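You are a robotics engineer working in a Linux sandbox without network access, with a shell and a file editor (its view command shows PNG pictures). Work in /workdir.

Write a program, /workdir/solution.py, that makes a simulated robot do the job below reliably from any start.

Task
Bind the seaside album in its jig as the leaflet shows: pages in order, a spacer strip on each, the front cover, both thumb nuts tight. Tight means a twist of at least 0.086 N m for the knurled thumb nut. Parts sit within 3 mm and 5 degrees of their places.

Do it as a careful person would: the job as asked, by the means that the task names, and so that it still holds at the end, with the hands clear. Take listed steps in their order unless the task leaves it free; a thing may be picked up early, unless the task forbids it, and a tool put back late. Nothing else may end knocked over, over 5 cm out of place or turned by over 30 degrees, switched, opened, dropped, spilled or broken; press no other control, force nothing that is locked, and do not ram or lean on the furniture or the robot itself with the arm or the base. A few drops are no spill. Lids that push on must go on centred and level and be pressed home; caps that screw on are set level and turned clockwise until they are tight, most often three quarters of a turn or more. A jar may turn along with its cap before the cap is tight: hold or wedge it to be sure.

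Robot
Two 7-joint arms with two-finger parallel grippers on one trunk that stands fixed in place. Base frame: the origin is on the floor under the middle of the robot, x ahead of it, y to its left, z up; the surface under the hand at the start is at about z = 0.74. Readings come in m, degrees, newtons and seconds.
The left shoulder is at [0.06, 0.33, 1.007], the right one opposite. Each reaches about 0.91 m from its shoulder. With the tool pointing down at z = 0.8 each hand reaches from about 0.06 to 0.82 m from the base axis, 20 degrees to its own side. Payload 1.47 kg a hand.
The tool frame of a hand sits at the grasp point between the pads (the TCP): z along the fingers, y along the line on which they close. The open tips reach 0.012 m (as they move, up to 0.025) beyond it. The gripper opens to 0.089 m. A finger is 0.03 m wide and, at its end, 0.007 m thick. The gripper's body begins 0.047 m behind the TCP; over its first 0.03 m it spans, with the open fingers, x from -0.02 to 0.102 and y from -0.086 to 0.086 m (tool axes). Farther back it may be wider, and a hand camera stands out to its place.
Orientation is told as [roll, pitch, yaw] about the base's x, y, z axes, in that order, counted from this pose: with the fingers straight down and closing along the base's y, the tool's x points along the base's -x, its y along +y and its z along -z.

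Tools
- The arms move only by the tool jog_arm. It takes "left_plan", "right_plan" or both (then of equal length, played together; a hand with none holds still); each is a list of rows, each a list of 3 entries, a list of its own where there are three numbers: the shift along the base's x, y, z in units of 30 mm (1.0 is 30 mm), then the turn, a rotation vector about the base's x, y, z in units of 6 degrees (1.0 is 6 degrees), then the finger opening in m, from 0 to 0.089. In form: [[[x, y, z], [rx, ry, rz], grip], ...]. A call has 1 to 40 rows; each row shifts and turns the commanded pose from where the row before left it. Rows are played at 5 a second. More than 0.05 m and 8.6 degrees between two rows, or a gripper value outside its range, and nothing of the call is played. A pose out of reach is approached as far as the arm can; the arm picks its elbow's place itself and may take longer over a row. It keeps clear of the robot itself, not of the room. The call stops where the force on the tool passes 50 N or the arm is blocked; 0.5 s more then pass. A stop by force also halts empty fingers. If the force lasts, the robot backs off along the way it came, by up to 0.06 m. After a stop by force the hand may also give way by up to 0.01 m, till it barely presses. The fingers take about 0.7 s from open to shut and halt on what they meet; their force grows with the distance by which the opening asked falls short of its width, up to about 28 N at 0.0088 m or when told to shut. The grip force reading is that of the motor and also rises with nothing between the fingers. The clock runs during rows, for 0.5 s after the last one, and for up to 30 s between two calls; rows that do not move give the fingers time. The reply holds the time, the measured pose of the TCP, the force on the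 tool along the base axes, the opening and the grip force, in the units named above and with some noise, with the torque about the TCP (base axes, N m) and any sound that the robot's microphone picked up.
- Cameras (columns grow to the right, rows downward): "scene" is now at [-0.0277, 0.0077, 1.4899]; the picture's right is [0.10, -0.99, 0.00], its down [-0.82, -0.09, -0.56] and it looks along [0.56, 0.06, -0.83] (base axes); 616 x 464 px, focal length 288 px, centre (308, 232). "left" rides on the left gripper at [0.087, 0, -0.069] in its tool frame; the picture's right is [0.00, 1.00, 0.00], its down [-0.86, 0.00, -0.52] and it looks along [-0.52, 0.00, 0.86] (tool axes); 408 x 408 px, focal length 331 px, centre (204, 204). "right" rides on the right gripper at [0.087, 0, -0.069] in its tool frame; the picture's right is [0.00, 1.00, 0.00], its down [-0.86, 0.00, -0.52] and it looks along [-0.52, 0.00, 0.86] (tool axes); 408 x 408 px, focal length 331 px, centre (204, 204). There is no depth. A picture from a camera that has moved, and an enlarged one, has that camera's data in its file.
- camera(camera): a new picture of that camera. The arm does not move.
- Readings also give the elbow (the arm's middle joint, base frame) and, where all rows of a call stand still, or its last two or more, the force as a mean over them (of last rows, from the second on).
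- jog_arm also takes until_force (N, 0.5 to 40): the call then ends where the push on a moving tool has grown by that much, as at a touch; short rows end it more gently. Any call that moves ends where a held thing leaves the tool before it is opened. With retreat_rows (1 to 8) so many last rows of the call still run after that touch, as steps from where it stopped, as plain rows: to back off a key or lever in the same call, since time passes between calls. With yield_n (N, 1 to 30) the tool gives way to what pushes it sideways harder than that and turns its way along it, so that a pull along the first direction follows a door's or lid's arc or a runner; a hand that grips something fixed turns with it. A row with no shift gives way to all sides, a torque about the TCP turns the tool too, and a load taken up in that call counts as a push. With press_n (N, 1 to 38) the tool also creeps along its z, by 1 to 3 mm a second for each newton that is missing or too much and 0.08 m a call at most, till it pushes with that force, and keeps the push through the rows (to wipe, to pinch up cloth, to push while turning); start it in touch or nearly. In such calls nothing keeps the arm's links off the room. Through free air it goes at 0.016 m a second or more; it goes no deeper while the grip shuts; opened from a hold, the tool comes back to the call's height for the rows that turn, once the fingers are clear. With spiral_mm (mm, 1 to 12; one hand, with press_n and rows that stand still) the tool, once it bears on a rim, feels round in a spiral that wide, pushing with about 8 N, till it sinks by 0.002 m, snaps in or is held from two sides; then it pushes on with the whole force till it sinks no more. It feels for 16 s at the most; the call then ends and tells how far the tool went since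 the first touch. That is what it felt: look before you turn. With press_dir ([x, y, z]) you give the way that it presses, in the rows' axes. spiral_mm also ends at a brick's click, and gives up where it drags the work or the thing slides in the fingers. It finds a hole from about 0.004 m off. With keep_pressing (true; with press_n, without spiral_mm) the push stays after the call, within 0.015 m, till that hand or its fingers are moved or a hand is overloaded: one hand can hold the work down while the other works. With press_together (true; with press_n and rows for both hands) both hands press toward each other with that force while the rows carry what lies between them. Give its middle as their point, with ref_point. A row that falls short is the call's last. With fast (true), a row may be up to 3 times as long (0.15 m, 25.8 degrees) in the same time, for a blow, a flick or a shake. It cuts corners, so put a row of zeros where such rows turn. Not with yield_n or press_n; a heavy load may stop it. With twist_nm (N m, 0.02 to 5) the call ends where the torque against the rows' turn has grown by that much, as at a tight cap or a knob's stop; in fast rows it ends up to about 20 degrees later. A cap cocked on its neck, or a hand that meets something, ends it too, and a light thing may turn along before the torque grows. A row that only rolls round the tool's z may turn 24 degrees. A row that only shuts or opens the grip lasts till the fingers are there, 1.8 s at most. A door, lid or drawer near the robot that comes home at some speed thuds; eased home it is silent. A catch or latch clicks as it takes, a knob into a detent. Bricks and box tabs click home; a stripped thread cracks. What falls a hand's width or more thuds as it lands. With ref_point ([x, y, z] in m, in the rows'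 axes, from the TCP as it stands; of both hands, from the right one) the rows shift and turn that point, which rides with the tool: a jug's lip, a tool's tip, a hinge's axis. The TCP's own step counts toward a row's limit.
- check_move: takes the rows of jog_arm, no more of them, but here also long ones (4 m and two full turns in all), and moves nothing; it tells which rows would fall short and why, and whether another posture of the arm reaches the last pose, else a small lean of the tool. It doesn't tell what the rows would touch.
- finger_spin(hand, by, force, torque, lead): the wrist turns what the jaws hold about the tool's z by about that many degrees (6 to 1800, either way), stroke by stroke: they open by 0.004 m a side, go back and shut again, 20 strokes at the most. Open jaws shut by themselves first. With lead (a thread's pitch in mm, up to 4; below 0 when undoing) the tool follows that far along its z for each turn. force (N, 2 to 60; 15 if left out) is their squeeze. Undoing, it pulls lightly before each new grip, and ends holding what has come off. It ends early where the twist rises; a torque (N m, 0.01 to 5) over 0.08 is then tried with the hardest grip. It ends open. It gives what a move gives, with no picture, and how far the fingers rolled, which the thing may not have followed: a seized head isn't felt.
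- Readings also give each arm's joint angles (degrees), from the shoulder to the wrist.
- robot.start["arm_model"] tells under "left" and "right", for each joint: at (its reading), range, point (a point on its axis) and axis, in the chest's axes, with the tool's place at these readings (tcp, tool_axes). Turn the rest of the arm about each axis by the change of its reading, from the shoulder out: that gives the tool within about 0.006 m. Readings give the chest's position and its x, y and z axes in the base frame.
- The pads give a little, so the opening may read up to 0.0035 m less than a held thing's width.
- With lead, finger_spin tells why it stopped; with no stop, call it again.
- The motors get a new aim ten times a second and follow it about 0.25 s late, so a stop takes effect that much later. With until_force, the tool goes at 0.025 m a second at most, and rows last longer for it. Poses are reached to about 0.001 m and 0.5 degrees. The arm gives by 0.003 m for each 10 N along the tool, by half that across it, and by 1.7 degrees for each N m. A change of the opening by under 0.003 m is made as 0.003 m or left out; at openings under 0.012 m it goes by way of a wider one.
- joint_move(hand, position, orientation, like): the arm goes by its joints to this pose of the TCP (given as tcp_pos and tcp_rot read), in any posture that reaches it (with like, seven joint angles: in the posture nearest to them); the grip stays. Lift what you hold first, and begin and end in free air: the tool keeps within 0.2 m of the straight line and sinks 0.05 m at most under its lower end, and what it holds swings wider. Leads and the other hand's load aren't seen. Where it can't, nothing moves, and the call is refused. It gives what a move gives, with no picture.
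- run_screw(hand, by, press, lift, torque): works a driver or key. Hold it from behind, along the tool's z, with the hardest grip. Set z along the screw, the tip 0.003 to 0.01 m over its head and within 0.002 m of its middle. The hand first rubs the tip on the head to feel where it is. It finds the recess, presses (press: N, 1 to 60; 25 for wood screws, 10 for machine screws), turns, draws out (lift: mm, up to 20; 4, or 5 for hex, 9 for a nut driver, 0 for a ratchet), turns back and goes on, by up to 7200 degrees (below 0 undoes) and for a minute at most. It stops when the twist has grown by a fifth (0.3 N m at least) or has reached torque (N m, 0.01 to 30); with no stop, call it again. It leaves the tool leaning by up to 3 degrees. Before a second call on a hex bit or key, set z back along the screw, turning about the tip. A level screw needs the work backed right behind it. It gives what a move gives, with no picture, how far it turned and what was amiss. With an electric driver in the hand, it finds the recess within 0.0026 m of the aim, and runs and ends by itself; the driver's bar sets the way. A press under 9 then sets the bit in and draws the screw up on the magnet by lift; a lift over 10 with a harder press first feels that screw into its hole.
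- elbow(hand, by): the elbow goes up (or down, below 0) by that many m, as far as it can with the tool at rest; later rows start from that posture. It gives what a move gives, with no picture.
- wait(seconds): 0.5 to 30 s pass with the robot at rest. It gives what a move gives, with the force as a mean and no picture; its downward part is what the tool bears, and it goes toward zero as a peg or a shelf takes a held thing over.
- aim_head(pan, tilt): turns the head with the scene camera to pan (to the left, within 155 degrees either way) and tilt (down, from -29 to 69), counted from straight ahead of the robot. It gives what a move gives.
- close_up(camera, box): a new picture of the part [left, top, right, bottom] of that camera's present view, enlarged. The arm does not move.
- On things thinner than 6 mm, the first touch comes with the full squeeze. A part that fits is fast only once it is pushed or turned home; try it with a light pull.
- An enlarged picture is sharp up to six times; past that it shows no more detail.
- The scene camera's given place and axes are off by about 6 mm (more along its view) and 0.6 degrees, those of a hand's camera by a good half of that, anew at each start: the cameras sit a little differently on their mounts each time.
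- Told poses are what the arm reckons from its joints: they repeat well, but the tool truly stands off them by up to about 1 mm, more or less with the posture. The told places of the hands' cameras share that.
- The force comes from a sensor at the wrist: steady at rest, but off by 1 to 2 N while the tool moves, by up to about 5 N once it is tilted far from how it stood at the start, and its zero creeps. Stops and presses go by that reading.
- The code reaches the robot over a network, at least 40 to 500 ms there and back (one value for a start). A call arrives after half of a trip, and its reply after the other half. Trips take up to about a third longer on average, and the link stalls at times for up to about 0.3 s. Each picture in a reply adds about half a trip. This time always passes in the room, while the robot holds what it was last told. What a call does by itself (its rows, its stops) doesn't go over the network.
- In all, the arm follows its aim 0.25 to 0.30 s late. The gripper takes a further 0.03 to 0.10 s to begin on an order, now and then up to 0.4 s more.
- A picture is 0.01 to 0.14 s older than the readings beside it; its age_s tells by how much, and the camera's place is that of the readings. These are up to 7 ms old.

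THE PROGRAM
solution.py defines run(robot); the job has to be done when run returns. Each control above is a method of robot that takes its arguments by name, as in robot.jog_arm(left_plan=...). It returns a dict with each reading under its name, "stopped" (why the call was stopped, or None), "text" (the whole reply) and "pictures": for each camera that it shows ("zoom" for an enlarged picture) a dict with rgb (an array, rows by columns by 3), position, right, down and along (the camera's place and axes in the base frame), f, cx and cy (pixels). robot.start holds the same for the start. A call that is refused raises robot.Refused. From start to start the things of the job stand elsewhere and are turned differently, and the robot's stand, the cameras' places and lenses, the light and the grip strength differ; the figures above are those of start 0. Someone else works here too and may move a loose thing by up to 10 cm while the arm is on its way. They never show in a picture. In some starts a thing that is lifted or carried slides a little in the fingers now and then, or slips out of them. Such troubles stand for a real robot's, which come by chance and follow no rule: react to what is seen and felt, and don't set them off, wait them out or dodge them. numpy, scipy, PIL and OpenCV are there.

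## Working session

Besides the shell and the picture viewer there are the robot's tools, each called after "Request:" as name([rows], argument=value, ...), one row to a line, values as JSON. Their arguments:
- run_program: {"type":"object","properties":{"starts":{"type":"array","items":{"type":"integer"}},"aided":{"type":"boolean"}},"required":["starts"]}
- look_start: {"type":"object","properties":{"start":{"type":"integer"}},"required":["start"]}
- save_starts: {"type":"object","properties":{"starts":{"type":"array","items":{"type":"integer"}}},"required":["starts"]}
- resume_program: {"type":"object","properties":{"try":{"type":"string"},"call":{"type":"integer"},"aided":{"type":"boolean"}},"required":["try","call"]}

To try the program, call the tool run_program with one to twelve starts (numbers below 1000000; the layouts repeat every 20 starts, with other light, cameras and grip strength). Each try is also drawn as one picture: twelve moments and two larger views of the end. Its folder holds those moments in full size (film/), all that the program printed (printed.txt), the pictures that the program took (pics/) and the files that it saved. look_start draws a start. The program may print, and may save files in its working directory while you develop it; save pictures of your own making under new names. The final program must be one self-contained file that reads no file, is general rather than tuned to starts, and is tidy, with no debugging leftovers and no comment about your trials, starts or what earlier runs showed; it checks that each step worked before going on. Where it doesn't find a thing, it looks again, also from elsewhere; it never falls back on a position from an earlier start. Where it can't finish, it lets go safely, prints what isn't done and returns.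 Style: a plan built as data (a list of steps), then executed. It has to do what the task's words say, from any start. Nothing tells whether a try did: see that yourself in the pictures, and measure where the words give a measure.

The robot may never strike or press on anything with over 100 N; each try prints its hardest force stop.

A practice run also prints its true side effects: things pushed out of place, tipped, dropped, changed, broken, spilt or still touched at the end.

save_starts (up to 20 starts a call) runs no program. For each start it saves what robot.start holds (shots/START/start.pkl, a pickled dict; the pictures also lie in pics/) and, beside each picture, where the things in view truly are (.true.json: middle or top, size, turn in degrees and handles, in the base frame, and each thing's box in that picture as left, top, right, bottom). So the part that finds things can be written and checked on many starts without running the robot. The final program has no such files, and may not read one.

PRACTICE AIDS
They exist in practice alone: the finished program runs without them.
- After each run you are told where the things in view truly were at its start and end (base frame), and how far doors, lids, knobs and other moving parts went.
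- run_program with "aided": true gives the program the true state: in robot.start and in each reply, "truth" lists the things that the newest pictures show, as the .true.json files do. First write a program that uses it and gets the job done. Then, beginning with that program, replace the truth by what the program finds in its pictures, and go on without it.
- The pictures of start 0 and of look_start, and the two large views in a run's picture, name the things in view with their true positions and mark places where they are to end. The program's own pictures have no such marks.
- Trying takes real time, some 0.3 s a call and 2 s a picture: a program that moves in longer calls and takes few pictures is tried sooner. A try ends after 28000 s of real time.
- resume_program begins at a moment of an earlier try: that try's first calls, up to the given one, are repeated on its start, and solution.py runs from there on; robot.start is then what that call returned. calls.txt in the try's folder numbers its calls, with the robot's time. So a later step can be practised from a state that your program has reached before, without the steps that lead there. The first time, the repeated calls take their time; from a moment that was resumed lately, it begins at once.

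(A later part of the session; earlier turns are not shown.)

```bash
cd /workdir/dev; ls; wc -l p*.py devhook.py; cat p0_head.py p1_geom.py
```

```text
build.sh
cal.pkl
coll.py
devhook.py
e1.py
e10.py
e11.py
e2.py
e3.py
e4.py
e5.py
e6.py
e7.py
e8.py
e9.py
e_head.py
ed.py
h_slide.py
kin.py
lg.sh
lib0.py
mock.py
old
ov.py
p0_head.py
p1_geom.py
p2_arm.py
p3_pic.py
p4_find.py
p5_job.py
res.sh
scan.py
scan2.py
scan3.py
solution_dev015.py
st.py
t1.py
t2.py
t3.py
t4.py
t5.py
t6.py
t7.py
t8.py
t9.py
util.py
v1.py
v10.py
v2.py
v3.py
v4.py
v5.py
v6.py
v7.py
v8.py
v9.py
   48 p0_head.py
  195 p1_geom.py
  294 p2_arm.py
   84 p3_pic.py
  179 p4_find.py
  640 p5_job.py
   78 devhook.py
 1518 total
"""Bind the seaside album: pages in the leaflet's order, a spacer on each, the cover, two nuts.

The right hand takes the cards from the rack by their faces and threads them on the posts while
the left hand's camera watches. The left hand adds the spacer strips and the nuts.
Lengths are in metres and angles in degrees, except joint values (radians).
"""
from dataclasses import dataclass
from functools import partial
from itertools import combinations
from typing import Callable

import cv2
import numpy as np
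from scipy import ndimage
from scipy.optimize import least_squares, linear_sum_assignment
from scipy.spatial.transform import Rotation

# ---------------------------------------------------------------------------------------------
# The kit. The jig's frame lies in the middle of the back cover's face, with y toward the spine.
# A card's or a strip's frame lies on its face, between its holes.

BENCH_Z = 0.74
JIG_HEIGHT = 0.038
MAT, MAT_MIDDLE, MAT_HALF = -0.029, (-0.02, 0), (0.16, 0.33)
POST_HEIGHT, POST_OFFSET, SPACING = 0.032, 0.066, 0.07
PAIR = np.array([[-SPACING / 2, 0, 0], [SPACING / 2, 0, 0]])
TIP_RADIUS, HOLE_RADIUS = 0.0016, 0.0032
SLOT_LENGTH, SLOT_WIDTH, SLOT_TOP = 0.124, 0.017, -0.008
STRIP_LENGTH, STRIP_WIDTH, STRIP_THICKNESS, STRIP_TOP = 0.114, 0.02, 0.003, -0.014
NUT_WIDTH, NUT_HEIGHT, NUT_TOP_RADIUS = 0.018, 0.013, 0.0078


@dataclass(frozen=True)
class Card:
    name: str
    hue: float
    length: float = 0.152
    width: float = 0.114
    thickness: float = 0.002


PAGES = [Card("compass page", 18), Card("whale page", 50), Card("seahorse page", 178),
         Card("octopus page", 258)]
COVER = Card("front cover", 228, length=0.158, width=0.12, thickness=0.003)
LAYER = PAGES[0].thickness + STRIP_THICKNESS
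ALBUM_TOP = len(PAGES) * LAYER + COVER.thickness
NUT_PITCH_MM, TIGHT = 0.7, 0.086

# ---------------------------------------------------------------------------------------------
# Poses

UP = np.array([0.0, 0.0, 1.0])
TOOL_DOWN = np.diag([-1.0, 1.0, -1.0])


class Trouble(Exception):
    """A step cannot be done."""


def rot(axis, degrees):
    return Rotation.from_euler(axis, degrees, degrees=True).as_matrix()


def pose(position=(0, 0, 0), axes=np.eye(3)):
    matrix = np.eye(4)
    matrix[:3, :3], matrix[:3, 3] = axes, position
    return matrix


def apply(frame, points):
    return np.asarray(points, float) @ frame[:3, :3].T + frame[:3, 3]


def shifted(frame, by):
    return pose(frame[:3, 3] + by, frame[:3, :3])


def hand_down(position, yaw):
    return pose(position, rot("z", yaw) @ TOOL_DOWN)


def difference(start, goal):
    """The shift and the rotation vector (degrees) that lead from one pose to another."""
    turn = Rotation.from_matrix(goal[:3, :3] @ start[:3, :3].T)
    return goal[:3, 3] - start[:3, 3], turn.as_rotvec(degrees=True)


def heading(vector):
    return np.degrees(np.arctan2(vector[1], vector[0]))


def length(vector):
    return float(np.linalg.norm(vector))


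# ---------------------------------------------------------------------------------------------
# The arms' kinematics and bulk. The robot keeps clear of itself but not of the room, so the
# postures are chosen here.

LINK_OFFSETS = np.array([[0, 0, 0], [0, 0, 0], [0, -0.293, 0], [0.0525, 0, 0],
                         [0.0775, -0.3425, 0], [0, 0, 0], [0.076, 0.097, 0]])
LINK_TWISTS = [rot("x", angle) for angle in (0, -90, 90, 90, 90, 90, -90)]
FLANGE_TO_TCP = 0.15
JOINT_LOW = np.radians([-175, -116, -175, -1, -175, -95, -175])
JOINT_HIGH = np.radians([175, 118, 175, 183, 175, 178, 175])

# Balls that cover the arm: link, centre in that link's frame, radius.
BALLS = np.array([
    (0, 0, 0, -0.22, 0.055), (0, 0, 0, -0.15, 0.05), (1, 0, 0, -0.08, 0.048), (1, 0, 0, 0, 0.05),
    (2, 0, 0, 0.085, 0.048), (2, 0, -0.06, 0.085, 0.046), (2, 0, -0.12, 0.08, 0.046),
    (2, 0, -0.115, 0, 0.05), (2, 0, -0.18, 0, 0.047),
    (3, 0, 0, -0.06, 0.045), (3, 0.015, 0, 0, 0.047), (3, 0.0525, 0, 0, 0.047),
    (4, 0, 0, 0.07, 0.045), (4, 0.06, -0.07, 0.055, 0.045), (4, 0.0775, -0.085, 0, 0.048),
    (4, 0.0775, -0.15, 0, 0.043),
    (5, 0, 0, -0.14, 0.04), (5, 0, 0.04, -0.08, 0.036), (5, 0, 0.058, -0.04, 0.036),
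    (5, 0, 0.058, 0, 0.036),
    (6, 0, 0, 0.02, 0.046), (6, 0.04, 0, 0.005, 0.043), (6, 0.076, -0.003, 0, 0.043),
    (6, 0.076, 0.06, 0, 0.041),
    (7, 0, 0, 0.02, 0.042), (7, 0, 0.022, 0.065, 0.036), (7, 0, -0.022, 0.065, 0.036),
    (7, -0.05, 0, 0.05, 0.024), (7, 0.06, 0, 0.05, 0.016), (7, 0.087, 0, 0.078, 0.025),
    (7, 0, 0.055, 0.095, 0.028), (7, 0, -0.055, 0.095, 0.028), (7, 0, 0.02, 0.15, 0.03),
    (7, 0, -0.02, 0.15, 0.03)])
BALL_LINK, BALL_CENTRE, BALL_RADIUS = BALLS[:, 0].astype(int), BALLS[:, 1:4], BALLS[:, 4]
BALL_PAIRS = np.nonzero((BALL_LINK[None] - BALL_LINK[:, None] >= 3) & (BALL_LINK[None] >= 5))


def link_frames(shoulder, postures):
    """Origins and axes of the base and the seven links, for rows of joint values."""
    count = len(postures)
    origins, axes = [np.tile(shoulder, (count, 1))], [np.tile(np.eye(3), (count, 1, 1))]
    for offset, twist, angle in zip(LINK_OFFSETS, LINK_TWISTS, postures.T):
        origins.append(origins[-1] + axes[-1] @ offset)
        axes.append(axes[-1] @ twist @ Rotation.from_rotvec(np.outer(angle, UP)).as_matrix())
    return np.stack(origins, 1), np.stack(axes, 1)


def tool_poses(shoulder, postures):
    origins, axes = link_frames(shoulder, postures)
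    return [pose(o + a[:, 2] * FLANGE_TO_TCP, a) for o, a in zip(origins[:, 7], axes[:, 7])]


def ball_centres(shoulder, postures):
    origins, axes = link_frames(shoulder, postures)
    return origins[:, BALL_LINK] + np.einsum("nkij,kj->nki", axes[:, BALL_LINK], BALL_CENTRE)


def postures_for(shoulder, goal):
    """All postures that put the tool at a pose, for a range of values of the last joint."""
    upper, fore = LINK_OFFSETS[3] + [0, 0, 0.293], LINK_OFFSETS[4]
    flange = goal[:3, 3] - goal[:3, 2] * FLANGE_TO_TCP - shoulder
    found = []
    for q7 in np.radians(np.arange(-172, 173, 2)):
        link6 = goal[:3, :3] @ rot("z", -np.degrees(q7)) @ LINK_TWISTS[6].T
        wrist = flange - link6 @ LINK_OFFSETS[6]
        bend = (upper @ upper + fore @ fore - wrist @ wrist) / (2 * length(upper) * length(fore))
        if abs(bend) > 1:
            continue
        q4 = np.arccos(bend) - np.arctan2(upper[0], upper[2]) - np.arctan2(fore[0], -fore[1])
        elbow = LINK_TWISTS[3] @ rot("z", np.degrees(q4))
        reach, forearm = (upper + elbow @ fore) / length(wrist), -elbow[:, 1]
        plane = np.column_stack([reach, np.cross([0, 1, 0], reach), [0, 1, 0]])
        ahead = wrist / length(wrist)
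        side = np.cross(ahead, [0.1, 0.2, 1])
        side /= length(side)
        third = np.cross(ahead, side)
        # The arm's plane swings about the shoulder-wrist line till joints 5 and 6 are square.
        swing = (forearm @ plane[:, 1]) * np.array([side @ link6[:, 2], third @ link6[:, 2]])
        needed = -(forearm @ reach) * (ahead @ link6[:, 2])
        if length(swing) <= abs(needed):
            continue
        for sign in (1, -1):
            angle = np.arctan2(swing[1], swing[0]) + sign * np.arccos(needed / length(swing))
            across = side * np.cos(angle) + third * np.sin(angle)
            link3 = np.column_stack([ahead, across, np.cross(ahead, across)]) @ plane.T
            rest = (link3 @ elbow @ LINK_TWISTS[4]).T @ link6
            q5, q6 = np.arctan2(rest[0, 2], -rest[1, 2]), np.arctan2(rest[2, 0], rest[2, 1])
            for lean in (1, -1):
                q1 = np.arctan2(lean * link3[1, 2], lean * link3[0, 2])
                q2 = lean * np.arccos(np.clip(link3[2, 2], -1, 1))
                q3 = np.arctan2(lean * link3[2, 1], -lean * link3[2, 0])
                found.append([q1, q2, q3, q4, q5, q6, q7])
    found = np.reshape(found, (-1, 7))
    return found[np.all((found > JOINT_LOW) & (found < JOINT_HIGH), axis=1)]


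def nudged(shoulder, postures, goal):
    """The postures after one least step toward a pose, in which joints near their ends lag."""
    origins, axes = link_frames(shoulder, postures)
    tcp, spin = origins[:, 7] + axes[:, 7, :, 2] * FLANGE_TO_TCP, axes[:, 1:, :, 2]
    rates = np.concatenate([np.cross(spin, tcp[:, None] - origins[:, 1:]), spin], 2)
    askew = Rotation.from_matrix(goal[:3, :3] @ axes[:, 7].transpose(0, 2, 1)).as_rotvec()
    error = np.hstack([goal[:3, 3] - tcp, askew])[..., None]

    def least_step(weights):
        weighted = rates * weights[..., None]
        normal = rates.transpose(0, 2, 1) @ weighted + 1e-5 * np.eye(6)
        return (weighted @ np.linalg.solve(normal, error))[..., 0]

    rising = least_step(np.ones_like(postures)) > 0
    travel = np.where(rising, JOINT_HIGH - postures, postures - JOINT_LOW)
    return postures + least_step(np.clip(travel / np.radians(8), 0.1, 1) ** 2)


def follow(shoulder, postures, poses):
    """The postures (start, step, joint) that straight moves through these poses lead to."""
    track, here = [postures], tool_poses(shoulder, postures[:1])[0]
    for goal in poses:
        shift, turn = difference(here, goal)
        steps = int(max(length(shift) / 0.02, length(turn) / 6)) + 1
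        for part in np.arange(1, steps + 1) / steps:
            axes = Rotation.from_rotvec(turn * part, degrees=True).as_matrix() @ here[:3, :3]
            aim = pose(here[:3, 3] + shift * part, axes)
            track.append(nudged(shoulder, nudged(shoulder, track[-1], aim), aim))
        here = goal
    return np.stack(track, 1)


class Room:
    """What the arms must keep clear of: bench, side wall, head and boxes round the things."""

    HEAD = [(np.eye(4), (-0.12, -0.03, 0), (-0.06, 0.03, 1.6)),
            (np.eye(4), (-0.13, -0.08, 1.4), (0.03, 0.08, 1.6))]

    def __init__(self):
        self.wall_y = -np.inf
        self.boxes = []

    def gaps(self, centres, at_work):
        """Gap of each ball. A hand at work may come close to the bench and to the parts."""
        def to_boxes(boxes):
            gap = np.full(centres.shape[:2], np.inf)
            for frame, low, high in boxes:
                local = apply(np.linalg.inv(frame), centres)
                outside = np.maximum(np.maximum(low - local, local - high), 0)
                gap = np.minimum(gap, np.linalg.norm(outside, axis=2))
            return gap

        near = np.minimum(centres[..., 2] - BENCH_Z, to_boxes(self.boxes))
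        near[:, (BALL_LINK < 2) | (at_work & (BALL_LINK == 7))] = np.inf
        far = np.minimum(centres[..., 1] - self.wall_y, to_boxes(self.HEAD))
        return np.minimum(near, far) - BALL_RADIUS
```

```bash
cd /workdir/dev; cat p2_arm.py p3_pic.py
```

```text
# ---------------------------------------------------------------------------------------------
# Moving an arm

FULLY_OPEN = 0.088


def fingertip(opening):
    """How far the fingers reach beyond the tool's point; they swing forward as they shut."""
    return 0.012 + 0.055 * (np.sqrt(1 - (opening / 0.11 - 0.1487) ** 2) - 0.7644)


class Arm:
    def __init__(self, robot, side, readings, room):
        self.robot, self.side, self.readings, self.room = robot, side, readings, room
        self.other = None
        self.opening = self.release_opening = FULLY_OPEN
        self.trail, self.way_out = [], []
        shoulder = robot.start["arm_model"][side]["point"][0]
        self.shoulder = np.add(shoulder, robot.start["chest position"])
        mirror = -1 if side == "left" else 1
        self.joint_signs = np.array([mirror, 1, mirror, -1, mirror, 1, mirror])
        self.joint_zeros = np.array([0, 0, 0, 180, 0, 0, 0])
        self.mount = np.linalg.inv(self.pose) @ Picture(robot.start["pictures"][side]).frame
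        self.correction = np.eye(4)
        self.aim = self.pose
        self.random = np.random.default_rng(0)

    @property
    def pose(self):
        angles = self.readings[self.side + "_tcp_rot"]
        return pose(self.readings[self.side + "_tcp_pos"], rot("xyz", angles) @ TOOL_DOWN)

    @property
    def posture(self):
        told = np.array(self.readings[self.side + "_joint angles"])
        return np.radians(self.joint_zeros + self.joint_signs * told)

    @property
    def width(self):
        return self.readings[self.side + "_gripper_width"]

    @property
    def holds(self):
        return self.width > self.opening + 0.001

    @property
    def twist(self):
        """The torque against a clockwise turn of a tool that points down."""
        return self.readings[self.side + "_ft_torque"][2]

    def call(self, control, **arguments):
        reply = getattr(self.robot, control)(**arguments)
        self.readings.update(reply)
        if control != "wait":
            self.aim = self.pose
        return reply

    # Straight moves

    def rows(self, poses, step):
        rows, here = [], self.aim
        for goal in poses:
            shift, turn = difference(here, goal)
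            count = int(max(length(shift) / step, length(turn) / min(8, 400 * step))) + 1
            rows += [[list(shift / count / 0.03), list(turn / count / 6), self.opening]] * count
            here = goal
        return rows

    def play(self, poses, step, rest, **guards):
        """Plays straight moves and then rows at rest; tells why they were stopped, or None."""
        goal = poses[-1] if poses else self.aim
        rows = self.rows(poses, step) + [[[0, 0, 0], [0, 0, 0], self.opening]] * rest
        for first in range(0, len(rows), 40):
            reply = self.call("jog_arm", **{self.side + "_plan": rows[first:first + 40]}, **guards)
            if reply["stopped"]:
                return reply["stopped"]
        # Very small turns are not played at once, so the turn asked for is kept as the aim.
        if length(difference(self.pose, goal)[1]) < 2:
            self.aim = pose(self.pose[:3, 3], goal[:3, :3])
        return None

    def move(self, *poses, step=0.03):
        stopped = poses and self.play(poses, step, 1)
        if stopped:
            raise Trouble(f"the {self.side} arm was stopped: {stopped}")

    def settle(self, goal):
        """A short move, repeated till the tool stands exactly over its goal."""
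        for _ in range(3):
            self.move(goal, step=0.004)
            if length(difference(self.pose, goal)[0][:2]) < 0.0003:
                return

    def feel(self, goal, force=3, step=0.001):
        """Moves slowly toward a pose; True if a touch of that force ended the move."""
        return bool(self.play([goal], step, 1, until_force=force))

    def spiral(self):
        """Presses lightly and feels round till what the tool bears on sinks."""
        rows = [[[0, 0, 0], [0, 0, 0], self.opening]] * 5
        self.call("jog_arm", **{self.side + "_plan": rows}, press_n=5, spiral_mm=3)

    def grip(self, opening):
        self.opening = opening
        self.play([], 0, 2)

    # Holding things. The trail leads from where the held thing was taken to where it is now; the
    # way out leads the open fingers from between the parts into free air.

    def enter(self, grasp, back, opening, slack=0.002):
        """Brings the open fingers round a thing, feeling their way for the last stretch."""
        before = grasp @ pose((0, 0, -back))
        self.grip(opening)
        self.release_opening, self.way_out = opening, [self.aim]
        self.move(before)
        self.way_out.insert(0, before)
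        if self.feel(grasp, 3.5, 0.003):
            if length(difference(self.pose, grasp)[0]) > slack:
                raise Trouble("the fingers do not go round the part")
            self.move(self.aim @ pose((0, 0, -0.0005)))

    def lift(self, opening, height):
        """Shuts the fingers and lifts what is between them; tells where it was taken."""
        self.grip(opening)
        taken_at = self.pose
        if not self.holds:
            raise Trouble("the fingers shut on nothing")
        if self.feel(shifted(self.aim, (0, 0, 0.015)), 15, 0.005):
            raise Trouble("the part does not come along")
        self.trail = [taken_at, shifted(taken_at, (0, 0, height))]
        self.move(self.trail[-1], step=0.025)
        return taken_at

    def carry(self, *poses):
        for goal in poses:
            self.move(goal, step=0.025)
            self.trail.append(goal)
        self.check_hold()

    def check_hold(self):
        if not self.holds:
            raise Trouble("the part has left the fingers")

    def hand_over(self, opening, *way_out):
        """Notes that the held thing is where it belongs, and how the fingers are to leave it."""
        self.trail, self.release_opening, self.way_out = [], opening, list(way_out)

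    def set_down(self):
        """Goes back along the trail and lowers the held thing where it begins, till it touches."""
        (start, *trail), self.trail = self.trail, []
        blocked = self.play(trail[::-1], 0.02, 1)
        self.way_out = [self.aim]
        if self.holds:
            if not blocked:
                self.move(shifted(start, (0, 0, self.aim[2, 3] - start[2, 3])), step=0.02)
            self.feel(shifted(self.aim, (0, 0, start[2, 3] - 0.01 - self.aim[2, 3])), 3, 0.004)
            drawn = self.aim @ pose((0, 0, -0.04))
            self.way_out = [drawn, shifted(drawn, (0, 0, 0.08))]

    def retreat(self):
        """Sets down what is still being carried, opens the fingers and draws them back."""
        if self.trail:
            self.set_down()
        if self.way_out:
            for extra in (0, 0.005, 0.01):
                self.grip(self.release_opening + extra)
                if self.width > self.release_opening - 0.003:
                    break
            else:
                raise Trouble("the fingers do not open")
            self.move(self.way_out[0], step=0.006)
            self.move(*self.way_out[1:])
            self.way_out = []

    # Moves by the joints

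    def margins(self, postures, at_work=False):
        """For each posture, the least gap to the room, to the robot and to the joints' ends."""
        centres = ball_centres(self.shoulder, postures)
        first, second = BALL_PAIRS
        own = np.linalg.norm(centres[:, first] - centres[:, second], axis=2)
        own -= BALL_RADIUS[first] + BALL_RADIUS[second]
        theirs = ball_centres(self.other.shoulder, self.other.posture[None])[0]
        square = (centres ** 2).sum(2)[..., None] + (theirs ** 2).sum(1) - 2 * centres @ theirs.T
        other = (np.sqrt(abs(square)) - BALL_RADIUS).min(2) - BALL_RADIUS
        ends = 0.4 * np.minimum(postures - JOINT_LOW, JOINT_HIGH - postures)
        return np.hstack([self.room.gaps(centres, at_work), own, other, ends]).min(1)

    def track_margins(self, postures, poses):
        """The least margin along straight moves through the poses, from each posture."""
        track = follow(self.shoulder, postures, poses)
        margins = np.array([self.margins(one, at_work=True).min() for one in track])
        jerk = abs(np.diff(track, axis=1)).max(axis=(1, 2), initial=0)
        return np.minimum(margins, 0.2 * (np.radians(30) - jerk))

    def best_postures(self, goal, onward):
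        """Postures at a pose from which the onward poses can be followed, the best first."""
        postures = postures_for(self.shoulder, goal)
        if len(postures):
            postures = postures[self.margins(postures, at_work=True) > 0.005]
        if not len(postures):
            return postures
        margins = self.track_margins(postures, onward)
        elbow_height = link_frames(self.shoulder, postures)[0][:, 4, 2]
        upright = np.maximum(np.radians(10) - abs(postures[:, 1]), 0)
        way = np.linalg.norm(postures - self.posture, axis=1)
        merit = np.minimum(margins, 0.05) + 0.03 * elbow_height - 0.002 * way - 0.05 * upright
        order = np.argsort(-merit)
        return postures[order[margins[order] > 0.005]]

    def is_free(self, start, end, least):
        """Whether the straight line in joint space keeps the margin, or no less than its ends."""
        parts = np.linspace(0, 1, int(abs(end - start).max() / 0.04) + 2)
        margins = self.margins(start + np.outer(parts, end - start))
        return margins.min() >= min(least, margins[0] - 0.001, margins[-1] - 0.001)

    def route(self, start, end):
        """Postures to pass on a free way from start to end, or None."""
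        for least in (0.04, 0.02, 0.008):
            if self.is_free(start, end, least):
                return [end]
            for count in (1, 2):
                parts = np.arange(1, count + 1)[:, None] / (count + 1)
                for spread in np.linspace(0.15, 1.0, 150):
                    way = start + parts * (end - start) + self.random.normal(0, spread, (count, 7))
                    legs = zip([start, *way], [*way, end])
                    if (self.margins(way).min() > least and abs(way[:, 1]).min() > 0.17
                            and all(self.is_free(a, b, least) for a, b in legs)):
                        return [*way, end]
        return None

    def swing(self, end):
        """Goes by the joints to a posture, in legs that keep the tool near a straight line.

        Tells whether the arm took the postures that were meant.
        """
        line = np.linspace(self.posture, end, 13)
        poses = tool_poses(self.shoulder, line)
        points = np.array([one[:3, 3] for one in poses])
        bow = np.linalg.norm(points - np.linspace(points[0], points[-1], 13), axis=1).max()
        sag = min(points[0, 2], points[-1, 2]) - points[:, 2].min()
        if bow > 0.16 or sag > 0.04:
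            # With the upper arm upright, a pose does not tell the first and third joints apart.
            halfway = max(line[[6, 5, 7, 4, 8]], key=lambda posture: min(abs(posture[1]), 0.2))
            return self.swing(halfway) and self.swing(end)
        angles = Rotation.from_matrix(poses[-1][:3, :3] @ TOOL_DOWN).as_euler("xyz", degrees=True)
        like = (np.degrees(end) - self.joint_zeros) * self.joint_signs
        try:
            reply = self.call("joint_move", hand=self.side, position=list(points[-1]),
                              orientation=list(angles), like=list(like))
        except self.robot.Refused:
            return False
        if reply["stopped"]:
            raise Trouble(f"the {self.side} arm was stopped: {reply['stopped']}")
        return abs(self.posture - end).max() < np.radians(25)

    def reach(self, goal, onward=()):
        """Goes through free air to a pose, in a posture that suits the straight moves to come."""
        postures = self.best_postures(goal, onward)
        for attempt in range(5):
            ends = np.roll(postures, -attempt, axis=0)[::2][:6]
            way = next(filter(None, (self.route(self.posture, end) for end in ends)), None)
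            if way is None:
                break
            all(self.swing(posture) for posture in way)
            if (length(difference(self.pose, goal)[0]) < 0.01
                    and self.track_margins(self.posture[None], [goal, *onward])[0] > 0.003):
                return
        raise Trouble(f"the {self.side} arm finds no free way to {goal[:3, 3].round(3)}")

    def glide(self, *poses, onward=()):
        """Straight moves where the present posture allows them, else a move by the joints."""
        if self.track_margins(self.posture[None], [*poses, *onward])[0] > 0.015:
            self.move(*poses)
        else:
            self.reach(poses[-1], onward)

    # The hand's camera

    def viewing(self, eye, yaw, lean=0):
        """The tool pose that puts the camera at a place, looking down or leaning forward."""
        axes = rot("z", yaw + 90) @ rot("x", 180 + lean)
        return pose(eye, axes) @ np.linalg.inv(self.mount)

    def look(self, at=None, margin=0.01):
        """A picture from the hand's camera; with points, an enlarged one of them."""
        if at is None:
            data = self.robot.camera(camera=self.side)["pictures"][self.side]
        else:
            whole = Picture(self.robot.start["pictures"][self.side])
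            whole.frame = self.pose @ self.mount @ self.correction
            reply = self.robot.close_up(camera=self.side, box=whole.box_round(at, margin))
            data = reply["pictures"]["zoom"]
        return Picture(data, self.correction)

# ---------------------------------------------------------------------------------------------
# Pictures


EDGE = 4.0


class Picture:
    def __init__(self, data, correction=np.eye(4)):
        self.rgb = np.asarray(data["rgb"], np.float32)
        self.size = np.array(self.rgb.shape[1::-1])
        self.focal, self.centre = data["f"], np.array([data["cx"], data["cy"]])
        axes = np.column_stack([data["right"], data["down"], data["along"]])
        self.frame = pose(data["position"], Rotation.from_matrix(axes).as_matrix()) @ correction

    @property
    def eye(self):
        return self.frame[:3, 3]

    def project(self, points):
        local = apply(np.linalg.inv(self.frame), points)
        return self.centre + self.focal * local[..., :2] / np.maximum(local[..., 2:], 1e-3)

    def shows(self, points):
        pixels = self.project(points)
        return np.all((pixels > 1) & (pixels < self.size - 1), axis=-1)

    def sample(self, points):
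        """The colours at a two-dimensional array of points."""
        pixels = (self.project(points) - 0.5).astype(np.float32)
        return cv2.remap(self.rgb, pixels, None, cv2.INTER_CUBIC,
                         borderMode=cv2.BORDER_REPLICATE).clip(0, 255)

    def box_round(self, points, margin):
        """The box, of the picture's own shape, that shows these points with a margin."""
        points = np.atleast_2d(points)
        pixels = self.project(points)
        pad = self.focal * margin / length(points.mean(0) - self.eye)
        part = np.clip(((np.ptp(pixels, axis=0) + 2 * pad) / self.size).max(), 1 / 6, 0.95)
        span = self.size * part
        corner = np.clip((pixels.min(0) + pixels.max(0) - span) / 2, 0, self.size - span)
        return [int(value) for value in (*corner, *(corner.astype(int) + span))]


class Patch:
    """A rectangle round the origin of a plane, as a picture shows it, on a square grid."""

    def __init__(self, picture, plane, half, pitch):
        x, y = np.mgrid[-half[0]:half[0]:pitch, -half[1]:half[1]:pitch]
        self.pitch = pitch
        self.local = np.dstack([x, y, np.zeros_like(x)])
        self.points = apply(plane, self.local)
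        self.seen = picture.shows(self.points)
        self.rgb = picture.sample(self.points)

    def blur(self, values, sigma):
        return cv2.GaussianBlur(np.float32(values), (0, 0), sigma / self.pitch)

    def rings(self, radius):
        """For each point, how well colour edges run round it at this radius (1 at best)."""
        smooth = self.blur(self.rgb, 0.8 * self.pitch)
        along, across = np.gradient(smooth, axis=(0, 1))
        xx, yy, xy = (along * along).sum(2), (across * across).sum(2), (along * across).sum(2)
        norm = xx + yy + EDGE ** 2
        reach = int(radius / self.pitch) + 4
        x, y = np.mgrid[-reach:reach + 1, -reach:reach + 1]
        ring = np.exp(-0.5 * (np.hypot(x, y) - radius / self.pitch) ** 2)
        ring, angle = ring / ring.sum(), 2 * np.arctan2(y, x)
        return self.seen * (cv2.filter2D((xx - yy) / norm, -1, ring * np.cos(angle))
                            + cv2.filter2D(2 * xy / norm, -1, ring * np.sin(angle)))

    def peaks(self, score, apart, least):
        """The places and heights of the peaks of a score, the highest first."""
        tops = score == ndimage.maximum_filter(score, int(apart / self.pitch) | 1)
        rows, columns = np.nonzero((tops & (score > least))[1:-1, 1:-1])
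        rows, columns = rows + 1, columns + 1
        heights, places = score[rows, columns], self.points[rows, columns]
        for down, right in ((1, 0), (0, 1)):
            before, after = score[rows - down, columns - right], score[rows + down, columns + right]
            part = (after - before) / (4 * heights - 2 * before - 2 * after + 1e-9)
            places = places + np.outer(part, self.points[down, right] - self.points[0, 0])
        order = np.argsort(-heights)[:60]
        return places[order], heights[order]
```

```bash
cd /workdir/dev; cat p4_find.py; sed -n 1,260p p5_job.py
```

```text
def shares(rgb):
    """The shares of red, green and blue in each colour."""
    return np.moveaxis(rgb / (rgb.sum(-1, keepdims=True) + 20), -1, 0)


def hue_and_saturation(rgb):
    hsv = cv2.cvtColor(np.float32(rgb).reshape(-1, 1, 3), cv2.COLOR_RGB2HSV).reshape(np.shape(rgb))
    return hsv[..., 0], hsv[..., 1]


def hue_gap(first, second):
    return abs((first - second + 180) % 360 - 180)


def find_back_cover(picture):
    """The jig's frame, roughly: a blue rectangle with green mat before it. None if unseen."""
    patch = Patch(picture, pose((0.55, 0, BENCH_Z + JIG_HEIGHT)), (0.4, 0.5), 0.002)
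    red, green, blue = shares(patch.rgb * 150 / picture.rgb.mean((0, 1)))
    for least in (0.08, 0.06, 0.04):
        is_blue = patch.seen & (blue - np.maximum(red, green) > least)
        is_mat = (green - red > 0.04) & ~is_blue
        cover = ndimage.uniform_filter(np.float32(is_blue), (60, 79))
        before = np.roll(ndimage.uniform_filter(np.float32(is_mat), (30, 120)), 62, axis=0)
        score = cover * before
        if score.max() < 0.5:
            continue
        labels = ndimage.label(ndimage.binary_opening(is_blue, iterations=2))[0]
        peak = patch.local.reshape(-1, 3)[score.argmax()]
        near = np.linalg.norm(patch.local - peak, axis=2) < 0.11
        blob = near & (labels == np.bincount(labels[near & (labels > 0)]).argmax())
        middle, sides, angle = cv2.minAreaRect(np.float32(patch.points[blob, :2]))
        if np.allclose(sorted(sides), (COVER.width, COVER.length), atol=0.02):
            return pose((*middle, BENCH_Z + JIG_HEIGHT), rot("z", (angle + 45) % 90 - 45))
    return None


def find_bench_end(picture, jig):
    """How far to the right the bench's wood is seen to go; the wall stands no nearer."""
    patch = Patch(picture, pose(jig[:3, 3] + (0.08, -0.7, -JIG_HEIGHT)), (0.25, 0.35), 0.004)
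    red, _, blue = shares(patch.rgb)
    warmth = patch.blur(red - blue, 0.003)
    beside_mat = np.percentile(warmth[:, -20:], 85)
    is_wood = (patch.seen & (warmth > 0.75 * beside_mat)).mean(0) > 0.1
    end = np.nonzero(~ndimage.binary_dilation(is_wood, iterations=2))[0].max(initial=0)
    return patch.points[0, end, 1] + 0.025


LEAFLET = pose((0.26, 0, 0.095), rot("y", -54))


def find_page_order(picture, jig):
    """The pages in the order in which the leaflet's drawings show their colours, or None."""
    patch = Patch(picture, jig @ LEAFLET, (0.2, 0.3), 0.001)
    paper = np.median(patch.rgb[100:-100, 150:-150], axis=(0, 1))
    hue, saturation = hue_and_saturation(patch.blur(patch.rgb / paper, 0.0007))
    labels, _ = ndimage.label(patch.seen & (saturation > 0.17))
    drawings = np.bincount(labels.ravel()) * patch.pitch ** 2 < 0.006
    drawings[np.r_[0, labels[0], labels[-1], labels[:, 0], labels[:, -1]]] = False
    places = {}
    for page in PAGES:
        match = drawings[labels] * saturation * np.exp(-(hue_gap(hue, page.hue) / 12) ** 2)
        found, _ = patch.peaks(patch.blur(match, 0.015), 0.05, 0.02)
        if not len(found):
            return None
        up, left, _ = apply(np.linalg.inv(jig @ LEAFLET), found[0])
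        places[page] = -5 * up - left
    if np.diff(sorted(places.values())).min() < 0.09:
        return None
    return sorted(PAGES, key=places.get)


def find_circles(picture, plane, half, radius, least):
    """The centres and scores of circles that lie in a rectangle of a plane, the clearest first."""
    pixel = length(plane[:3, 3] - picture.eye) / picture.focal
    pitch = np.clip(0.8 * pixel, radius / 25, radius / 8)
    patch = Patch(picture, plane, np.add(half, radius), pitch)
    return patch.peaks(patch.rings(radius), radius, least)


def find_pairs(picture, plane, half, radius, slack, least=0.6):
    """Pairs of circles that are as far apart as the posts, the clearest first."""
    centres, scores = find_circles(picture, plane, half, radius, least)
    pairs = [[a, b] for a, b in combinations(range(len(centres)), 2)
             if abs(length(centres[a] - centres[b]) - SPACING) < slack]
    pairs.sort(key=lambda pair: -scores[pair].sum())
    return [centres[pair][np.argsort(centres[pair] @ plane[:3, 0])] for pair in pairs]


def at_true_range(picture, pair):
    """A pair of circles, moved along the lines of sight till its spacing is right."""
    return picture.eye + (pair - picture.eye) * SPACING / length(pair[1] - pair[0])


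def pair_frame(pair, normal=UP):
    along = (pair[1] - pair[0]) / length(pair[1] - pair[0])
    return pose(pair.mean(0), np.column_stack([along, np.cross(normal, along), normal]))


def colours_at(picture, frame, half):
    """A list of the colours in a small rectangle round a frame's origin."""
    return Patch(picture, frame, half, min(half) / 4).rgb.reshape(-1, 3)


def find_strips(picture, plane, half, slack, least):
    """The frames of spacer strips that lie near a plane: two holes with plain brown between."""
    strips = []
    for pair in find_pairs(picture, plane, half, HOLE_RADIUS, slack, least):
        strip = pair_frame(at_true_range(picture, pair))
        dark, usual, light = np.percentile(colours_at(picture, strip, (0.027, 0.006)),
                                           (5, 50, 95), axis=0)
        if usual[0] > usual[2] and (light - dark).sum() < 0.4 * usual.sum():
            strips.append(strip)
    return strips


def find_nuts(picture, plane, half, least=0.65):
    """The frames of the brass or glinting tops of nuts that stand with their tops in a plane."""
    nuts = []
    for centre in find_circles(picture, plane, half, NUT_TOP_RADIUS, least)[0]:
        nut = pose(centre, plane[:3, :3])
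        red, _, blue = np.median(colours_at(picture, nut, (0.005, 0.005)), axis=0)
        if red > min(1.1 * blue, 0.88 * picture.rgb.max()):
            nuts.append(nut)
    return nuts


def find_top_layer(picture, spine):
    """Whether a strip lies uppermost between the posts, and the colour of the card beside it."""
    between = np.median(colours_at(picture, spine, (0.022, 0.005)), axis=0)
    beside = np.median(colours_at(picture, spine @ pose((0, -0.016, 0)), (0.03, 0.003)), axis=0)
    differs = np.ptp(np.log((between + 5) / (beside + 5))) > 0.11
    print("top", between, beside, np.ptp(np.log((between + 5) / (beside + 5))), hue_and_saturation(beside))
    return differs and between[0] > between[2], beside


def has_colour(rgb, card):
    hue, saturation = hue_and_saturation(rgb)
    return saturation < 0.08 or hue_gap(hue, card.hue) < 35


def find_slots(picture, jig, count):
    """The frames of the rack's evenly spaced slots, from the near ends of their wooden bars."""
    plane = jig @ pose((-SLOT_LENGTH / 2, -0.24, SLOT_TOP))
    patch = Patch(picture, plane, (0.025, 0.14), 0.0004)
    red, green, _ = shares(patch.rgb)
    redness = patch.blur(red - green, 0.0004)
    wood = np.clip((redness - np.median(redness[:25]) - 0.03) / 0.05, 0, 1)
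    end = np.gradient(wood[:, 125:-50].mean(1)).argmax()
    rise = np.gradient(wood[end + 3:end + 15].mean(0))
    across, eye = patch.local[0, :, 1], apply(np.linalg.inv(plane), picture.eye)
    # From aside, a bar's foot shows beside its top.
    foot = eye[1] + (across - eye[1]) * eye[2] / (eye[2] + SLOT_TOP - MAT)
    fit = (np.interp(np.minimum(across, foot) - SLOT_WIDTH / 2, across, rise)
           - np.interp(np.maximum(across, foot) + SLOT_WIDTH / 2, across, rise))
    rows = [first - gap * np.arange(count)
            for first in across[across > 0.05] for gap in np.arange(0.035, 0.055, 0.0001)]
    fits = np.interp(rows, across, fit)
    best = fits.sum(1).argmax()
    print("slots", fits[best], apply(plane, [(patch.local[end, 0, 0] + 0.062, y, 0) for y in rows[best]])[:, :2].T.ravel())
    if fits[best].min() < 0.1:
        return None
    middle = patch.local[end, 0, 0] + SLOT_LENGTH / 2
    return [plane @ pose((middle, y, MAT - SLOT_TOP)) for y in rows[best]]


def find_cards(picture, slots, cards):
    """The slot's number for each card, by the colours of the margins. None if one is amiss."""
    x, z = np.mgrid[-0.052:-0.045:0.001, 0.122:0.138:0.001]
    band = np.dstack([x, np.zeros_like(x), z])
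    colours = np.array([np.median(picture.sample(apply(slot, band)), axis=(0, 1))
                        for slot in slots.values()])
    gaps = hue_gap(hue_and_saturation(colours)[0], np.array([[card.hue] for card in cards]))
    _, chosen = linear_sum_assignment(gaps ** 2)
    print("cards", hue_and_saturation(colours), chosen)
    if not all(map(has_colour, colours[chosen], cards)):
        return None
    return {card: list(slots)[index] for card, index in zip(cards, chosen)}


# ---------------------------------------------------------------------------------------------
# The job

NEAR, FAR = 0, 1
CARD_TILT, THREADED, SEATED = rot("x", -13), -0.008, 0.0013
NEAR_VIEW, HIGH_VIEW = 0.17, 0.33
CARD_LIFT, SMALL_SLIDE = 0.27, 0.012
SURE_TWIST, AMPLE_TWIST = 1.2 * TIGHT, 1.5 * TIGHT

# Shifts of a view for a second and third look, and of a card that rests on a post.
OTHER_VIEWS = [(0, 0, 0), (0.02, 0.02, 0.01), (-0.02, 0.02, 0.02)]
NUDGES = [0, 0.001, -0.001, 0.002, -0.002]

# Where on the board to look for loose parts: where they belong, then all round.
STRIP_PLACES = [(0, 0.13), (0, 0.27), (0.08, 0.27), (0, 0.4), (-0.12, 0.27), (-0.12, 0.1)]
NUT_PLACES = [(-0.08, 0.15), (-0.08, 0.3), (0.03, 0.1), (0.03, 0.3), (-0.16, 0.1), (-0.16, 0.3)]


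def card_grip(card):
    """The tool's pose in a card's frame: the pads take the margin at its side."""
    axes = rot("z", -24) @ np.array([[-1, 0, 0], [0, 0, 1], [0, 1, 0]])
    along = 0.091 - card.length / 2 - POST_OFFSET
    return pose((-card.width / 2 - 0.0105, along, -card.thickness / 2), axes)


def above(frame, height, ahead=0.0):
    """The left hand's working pose over a frame: fingers down, camera on the far side."""
    return frame @ hand_down((ahead, 0, height), 180)


STRIP_GRIP = above(np.eye(4), fingertip(STRIP_WIDTH) - STRIP_THICKNESS - 0.004)
RAILS = pose((0.02, 0.14, STRIP_TOP))


class Binder:
    def __init__(self, robot):
        self.robot, self.room, readings = robot, Room(), dict(robot.start)
        self.left = Arm(robot, "left", readings, self.room)
        self.right = Arm(robot, "right", readings, self.room)
        self.left.other, self.right.other = self.right, self.left
        centres = ball_centres(self.right.shoulder, self.right.posture[None])[0]
        self.room.wall_y = self.known_free_y = (centres[:, 1] - BALL_RADIUS).min()
        self.jig = self.posts = self.wall_offset = self.order = None
        self.posts_found = self.calibrated = self.rack_is_known = False
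        self.slots, self.slot_of = None, {}
        self.top, self.gaps = None, {}
        self.nuts, self.twists = {NEAR: None, FAR: None}, {NEAR: 0, FAR: 0}

    def set_posts(self, posts):
        self.posts = posts
        self.jig = posts @ pose((0, -POST_OFFSET, -POST_HEIGHT))
        self.room.wall_y = min(self.jig[1, 3] + self.wall_offset, self.known_free_y)
        self.room.boxes = [(self.jig, (-0.066, -0.085, -0.04), (0.066, 0.085, 0.035)),
                           (self.jig, (-0.066, -0.32, -0.04), (0.066, -0.12, 0.13)),
                           (self.jig, (0.16, -0.3, -0.04), (0.37, 0.3, 0.235))]

    def recover(self):
        for arm in (self.right, self.left):
            arm.retreat()

    def park_right_hand(self):
        place = self.jig @ pose((-0.05, -0.46, 0.27), rot("y", -24) @ TOOL_DOWN)
        if length(difference(self.right.pose, place)[0]) > 0.03:
            self.right.reach(place)

    def park_hands(self):
        self.recover()
        self.park_right_hand()
        self.left.glide(self.jig @ hand_down((-0.06, 0.36, 0.2), 180))

    def hands_are_clear(self):
        return all(not arm.holds and length(arm.pose[:3, 3] - self.jig[:3, 3]) > 0.3
                   for arm in (self.left, self.right))

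    # Looking and touching

    def scene_pictures(self):
        """Pictures from the head: as it stands, then turned to either side."""
        for pan in (None, 0, 20, -20):
            if pan is not None:
                self.robot.aim_head(pan=pan, tilt=50)
            yield Picture(self.robot.camera(camera="scene")["pictures"]["scene"])

    def search(self, view, find, onward=()):
        """What `find` sees with the left hand at a pose, else from beside it."""
        for aside in OTHER_VIEWS:
            self.left.glide(shifted(view, aside), onward=onward)
            found = find()
            if found:
                return found
        return None

    def search_board(self, places, find, what):
        """The loose part that is nearest to the posts, in the first view that shows one."""
        self.left.grip(FULLY_OPEN)
        for place in places:
            spot = self.jig @ pose((*place, 0))
            try:
                self.left.glide(above(spot, 0.185, 0.025),
                                onward=[above(spot, 0.03), above(self.posts, 0.04)])
            except Trouble:
                self.left.glide(above(spot, 0.185, 0.025))
            parts = find(self.left.look(), spot)
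            if parts:
                return min(parts, key=lambda part: length(part[:3, 3] - self.posts[:3, 3]))
        raise Trouble(f"no {what} is in sight")

    def touch(self, surface, doubt, rub_above=np.inf):
        """How much too high a surface lies, felt with the shut fingers, which then go back.

        What lies higher than `rub_above` is first rubbed, so that it slips down.
        """
        left, level = self.left, above(surface, fingertip(0))
        left.grip(0)
        left.hand_over(FULLY_OPEN, left.aim)
        left.move(shifted(level, (0, 0, doubt)))
        touched = left.feel(shifted(level, (0, 0, -doubt)))
        if touched and left.pose[2, 3] - level[2, 3] > rub_above:
            print("! rubbing", left.pose[2, 3] - level[2, 3])
            left.spiral()
        excess = left.pose[2, 3] - level[2, 3]
        left.move(shifted(left.aim, (0, 0, doubt - excess)), *left.way_out)
        left.retreat()
        if not touched:
            raise Trouble("the fingers do not feel what was seen")
        return excess

    def see_tips(self, reach, slack):
        """A picture of the posts and the places of their tips in it, or None."""
        picture = self.left.look(apply(self.posts, PAIR), reach + 0.006)
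        half = (SPACING / 2 + reach, reach)
        for pair in find_pairs(picture, self.posts, half, TIP_RADIUS, slack):
            if (pair[1] - pair[0]) @ self.posts[:3, 0] > 0.85 * SPACING:
                return picture, pair
        return None

    def measure_posts(self, height=NEAR_VIEW):
        """Takes the posts' place anew and gives the picture that shows them."""
        seen = self.search(self.watching(height),
                           lambda: self.see_tips(0.005, 0.001) or self.see_tips(0.03, 0.001))
        if not seen:
            raise Trouble("the posts' tips do not show")
        print("posts", (apply(np.linalg.inv(self.posts), seen[1]) - PAIR)[:, :2].ravel() * 1000)
        self.set_posts(pair_frame(seen[1]))
        return seen[0]

    def watching(self, height=NEAR_VIEW):
        """The left hand's pose that looks down on the posts from a height."""
        return self.posts @ self.left.viewing((0, 0.035, height), 90, 4)

    # Getting to know the bench

    def find_jig(self):
        for picture in self.scene_pictures():
            jig = find_back_cover(picture)
            if jig is not None:
                self.wall_offset = find_bench_end(picture, jig) - jig[1, 3]
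                return self.set_posts(jig @ pose((0, POST_OFFSET, POST_HEIGHT)))
        self.left.glide(shifted(self.left.pose, (-0.05, 0.12, 0.1)))
        self.right.glide(shifted(self.right.pose, (-0.05, 0, 0.15)))
        raise Trouble("the jig is not in sight")

    def read_leaflet(self):
        self.park_hands()
        corners = [(x, y, 0) for x in (-0.17, 0.17) for y in (-0.27, 0.27)]
        for whole in self.scene_pictures():
            box = whole.box_round(apply(self.jig @ LEAFLET, corners), 0.02)
            zoom = self.robot.close_up(camera="scene", box=box)["pictures"]["zoom"]
            self.order = find_page_order(Picture(zoom), self.jig)
            if self.order:
                return
        self.order = self.search(self.jig @ self.left.viewing((-0.09, 0, 0.35), 0, -54),
                                 lambda: find_page_order(self.left.look(), self.jig))

    def find_posts(self):
        """Finds the posts' tips by sight and their height by a touch on the back cover."""
        seen = self.search(self.watching(), lambda: self.see_tips(0.035, 0.009))
        if not seen:
            raise Trouble("the posts are not in sight")
        posts = pair_frame(at_true_range(*seen))
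        self.set_posts(shifted(posts, (0, 0, self.posts[2, 3] - posts[2, 3])))
        spot = self.jig @ pose((0, 0.04, 0), rot("z", -90))
        self.left.glide(above(spot, 0.1), onward=[above(spot, 0.02)])
        self.set_posts(shifted(self.posts, (0, 0, self.touch(spot, 0.02))))
        self.left.correction = pose((0, 0, posts[2, 3] - self.posts[2, 3]))
        print("face", self.jig[2, 3], self.left.correction[2, 3])
        self.posts_found = True

    def calibrate(self):
        """Fits the left camera's mount and the posts' place to views from several sides."""
        left, sightings = self.left, []
        views = [self.posts @ hand_down((0, 0.055, 0.07), 90), self.watching(),
                 self.posts @ hand_down((-0.025, 0.025, 0.08), 135),
                 self.posts @ left.viewing((0, 0, 0.15), 180),
                 self.posts @ hand_down((-0.035, -0.01, 0.06), 180)]
        for view in views:
            seen = self.search(view, lambda: self.see_tips(0.014, 0.004))
            if seen:
                sightings.append((seen[0].frame, apply(np.linalg.inv(seen[0].frame), seen[1])))

        def unpack(values):
            turn = Rotation.from_rotvec(values[3:6], degrees=True).as_matrix()
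            return (pose(values[:3] / 1000, turn),
                    self.posts @ pose((*values[6:8] / 1000, 0), rot("z", values[8])))

        def misses(values):
            correction, posts = unpack(values)
            rows = [values[:3] / 3.5, values[3:6] / 0.35]
            for frame, seen in sightings:
                true = apply(np.linalg.inv(frame @ correction) @ posts, PAIR)
                rows.append((seen * true[:, 2:] / seen[:, 2:] - true)[:, :2].ravel() / 0.00025)
            return np.concatenate(rows)

        fit = least_squares(misses, np.zeros(9), loss="soft_l1", f_scale=2)
        print("calibration", len(sightings), fit.x, abs(fit.fun[6:]).max() / 4)
        if len(sightings) < 4 or np.median(abs(fit.fun)) > 2:
            raise Trouble("the views of the posts do not agree")
        correction, posts = unpack(fit.x)
        left.correction = left.correction @ correction
        print("correction", left.correction.ravel().tolist())
        self.set_posts(posts)
        self.calibrated = True

    def read_rack(self, cards):
        """Finds the slots, and in which of them each of these cards stands."""
        left = self.left
        self.park_right_hand()
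        ends = apply(self.jig, [(-0.065, -0.11, SLOT_TOP), (-0.065, -0.35, SLOT_TOP)])
        self.slots = self.search(self.jig @ left.viewing((-0.066, -0.23, 0.29), 180),
                                 lambda: find_slots(left.look(ends), self.jig, len(PAGES) + 1))
        if not self.slots:
            raise Trouble("the rack's slots do not show")
        emptied = [number for card, number in self.slot_of.items() if card not in cards]
        filled = {number: slot for number, slot in enumerate(self.slots) if number not in emptied}
        found = self.search(self.jig @ left.viewing((-0.08, -0.05, 0.27), 90, 35),
                            lambda: find_cards(left.look(), filled, cards))
        if not found:
            raise Trouble("the cards are not seen in the rack")
        self.slot_of.update(found)

    # The stack. Its top is known only from the newest look at it.

    def cards_from(self, level):
        return [*self.order, COVER][level:]

    def look_at_stack(self, height):
        self.top = None
        picture = self.measure_posts()
        self.top = find_top_layer(picture, self.posts @ pose((0, 0, height - POST_HEIGHT)))

    def card_is_on(self, level):
        card = self.cards_from(level)[0]
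        self.look_at_stack(LAYER * level + card.thickness)
        is_strip, colour = self.top
        self.rack_is_known = not is_strip and has_colour(colour, card)
        return self.rack_is_known

    def strip_is_on(self, level):
```

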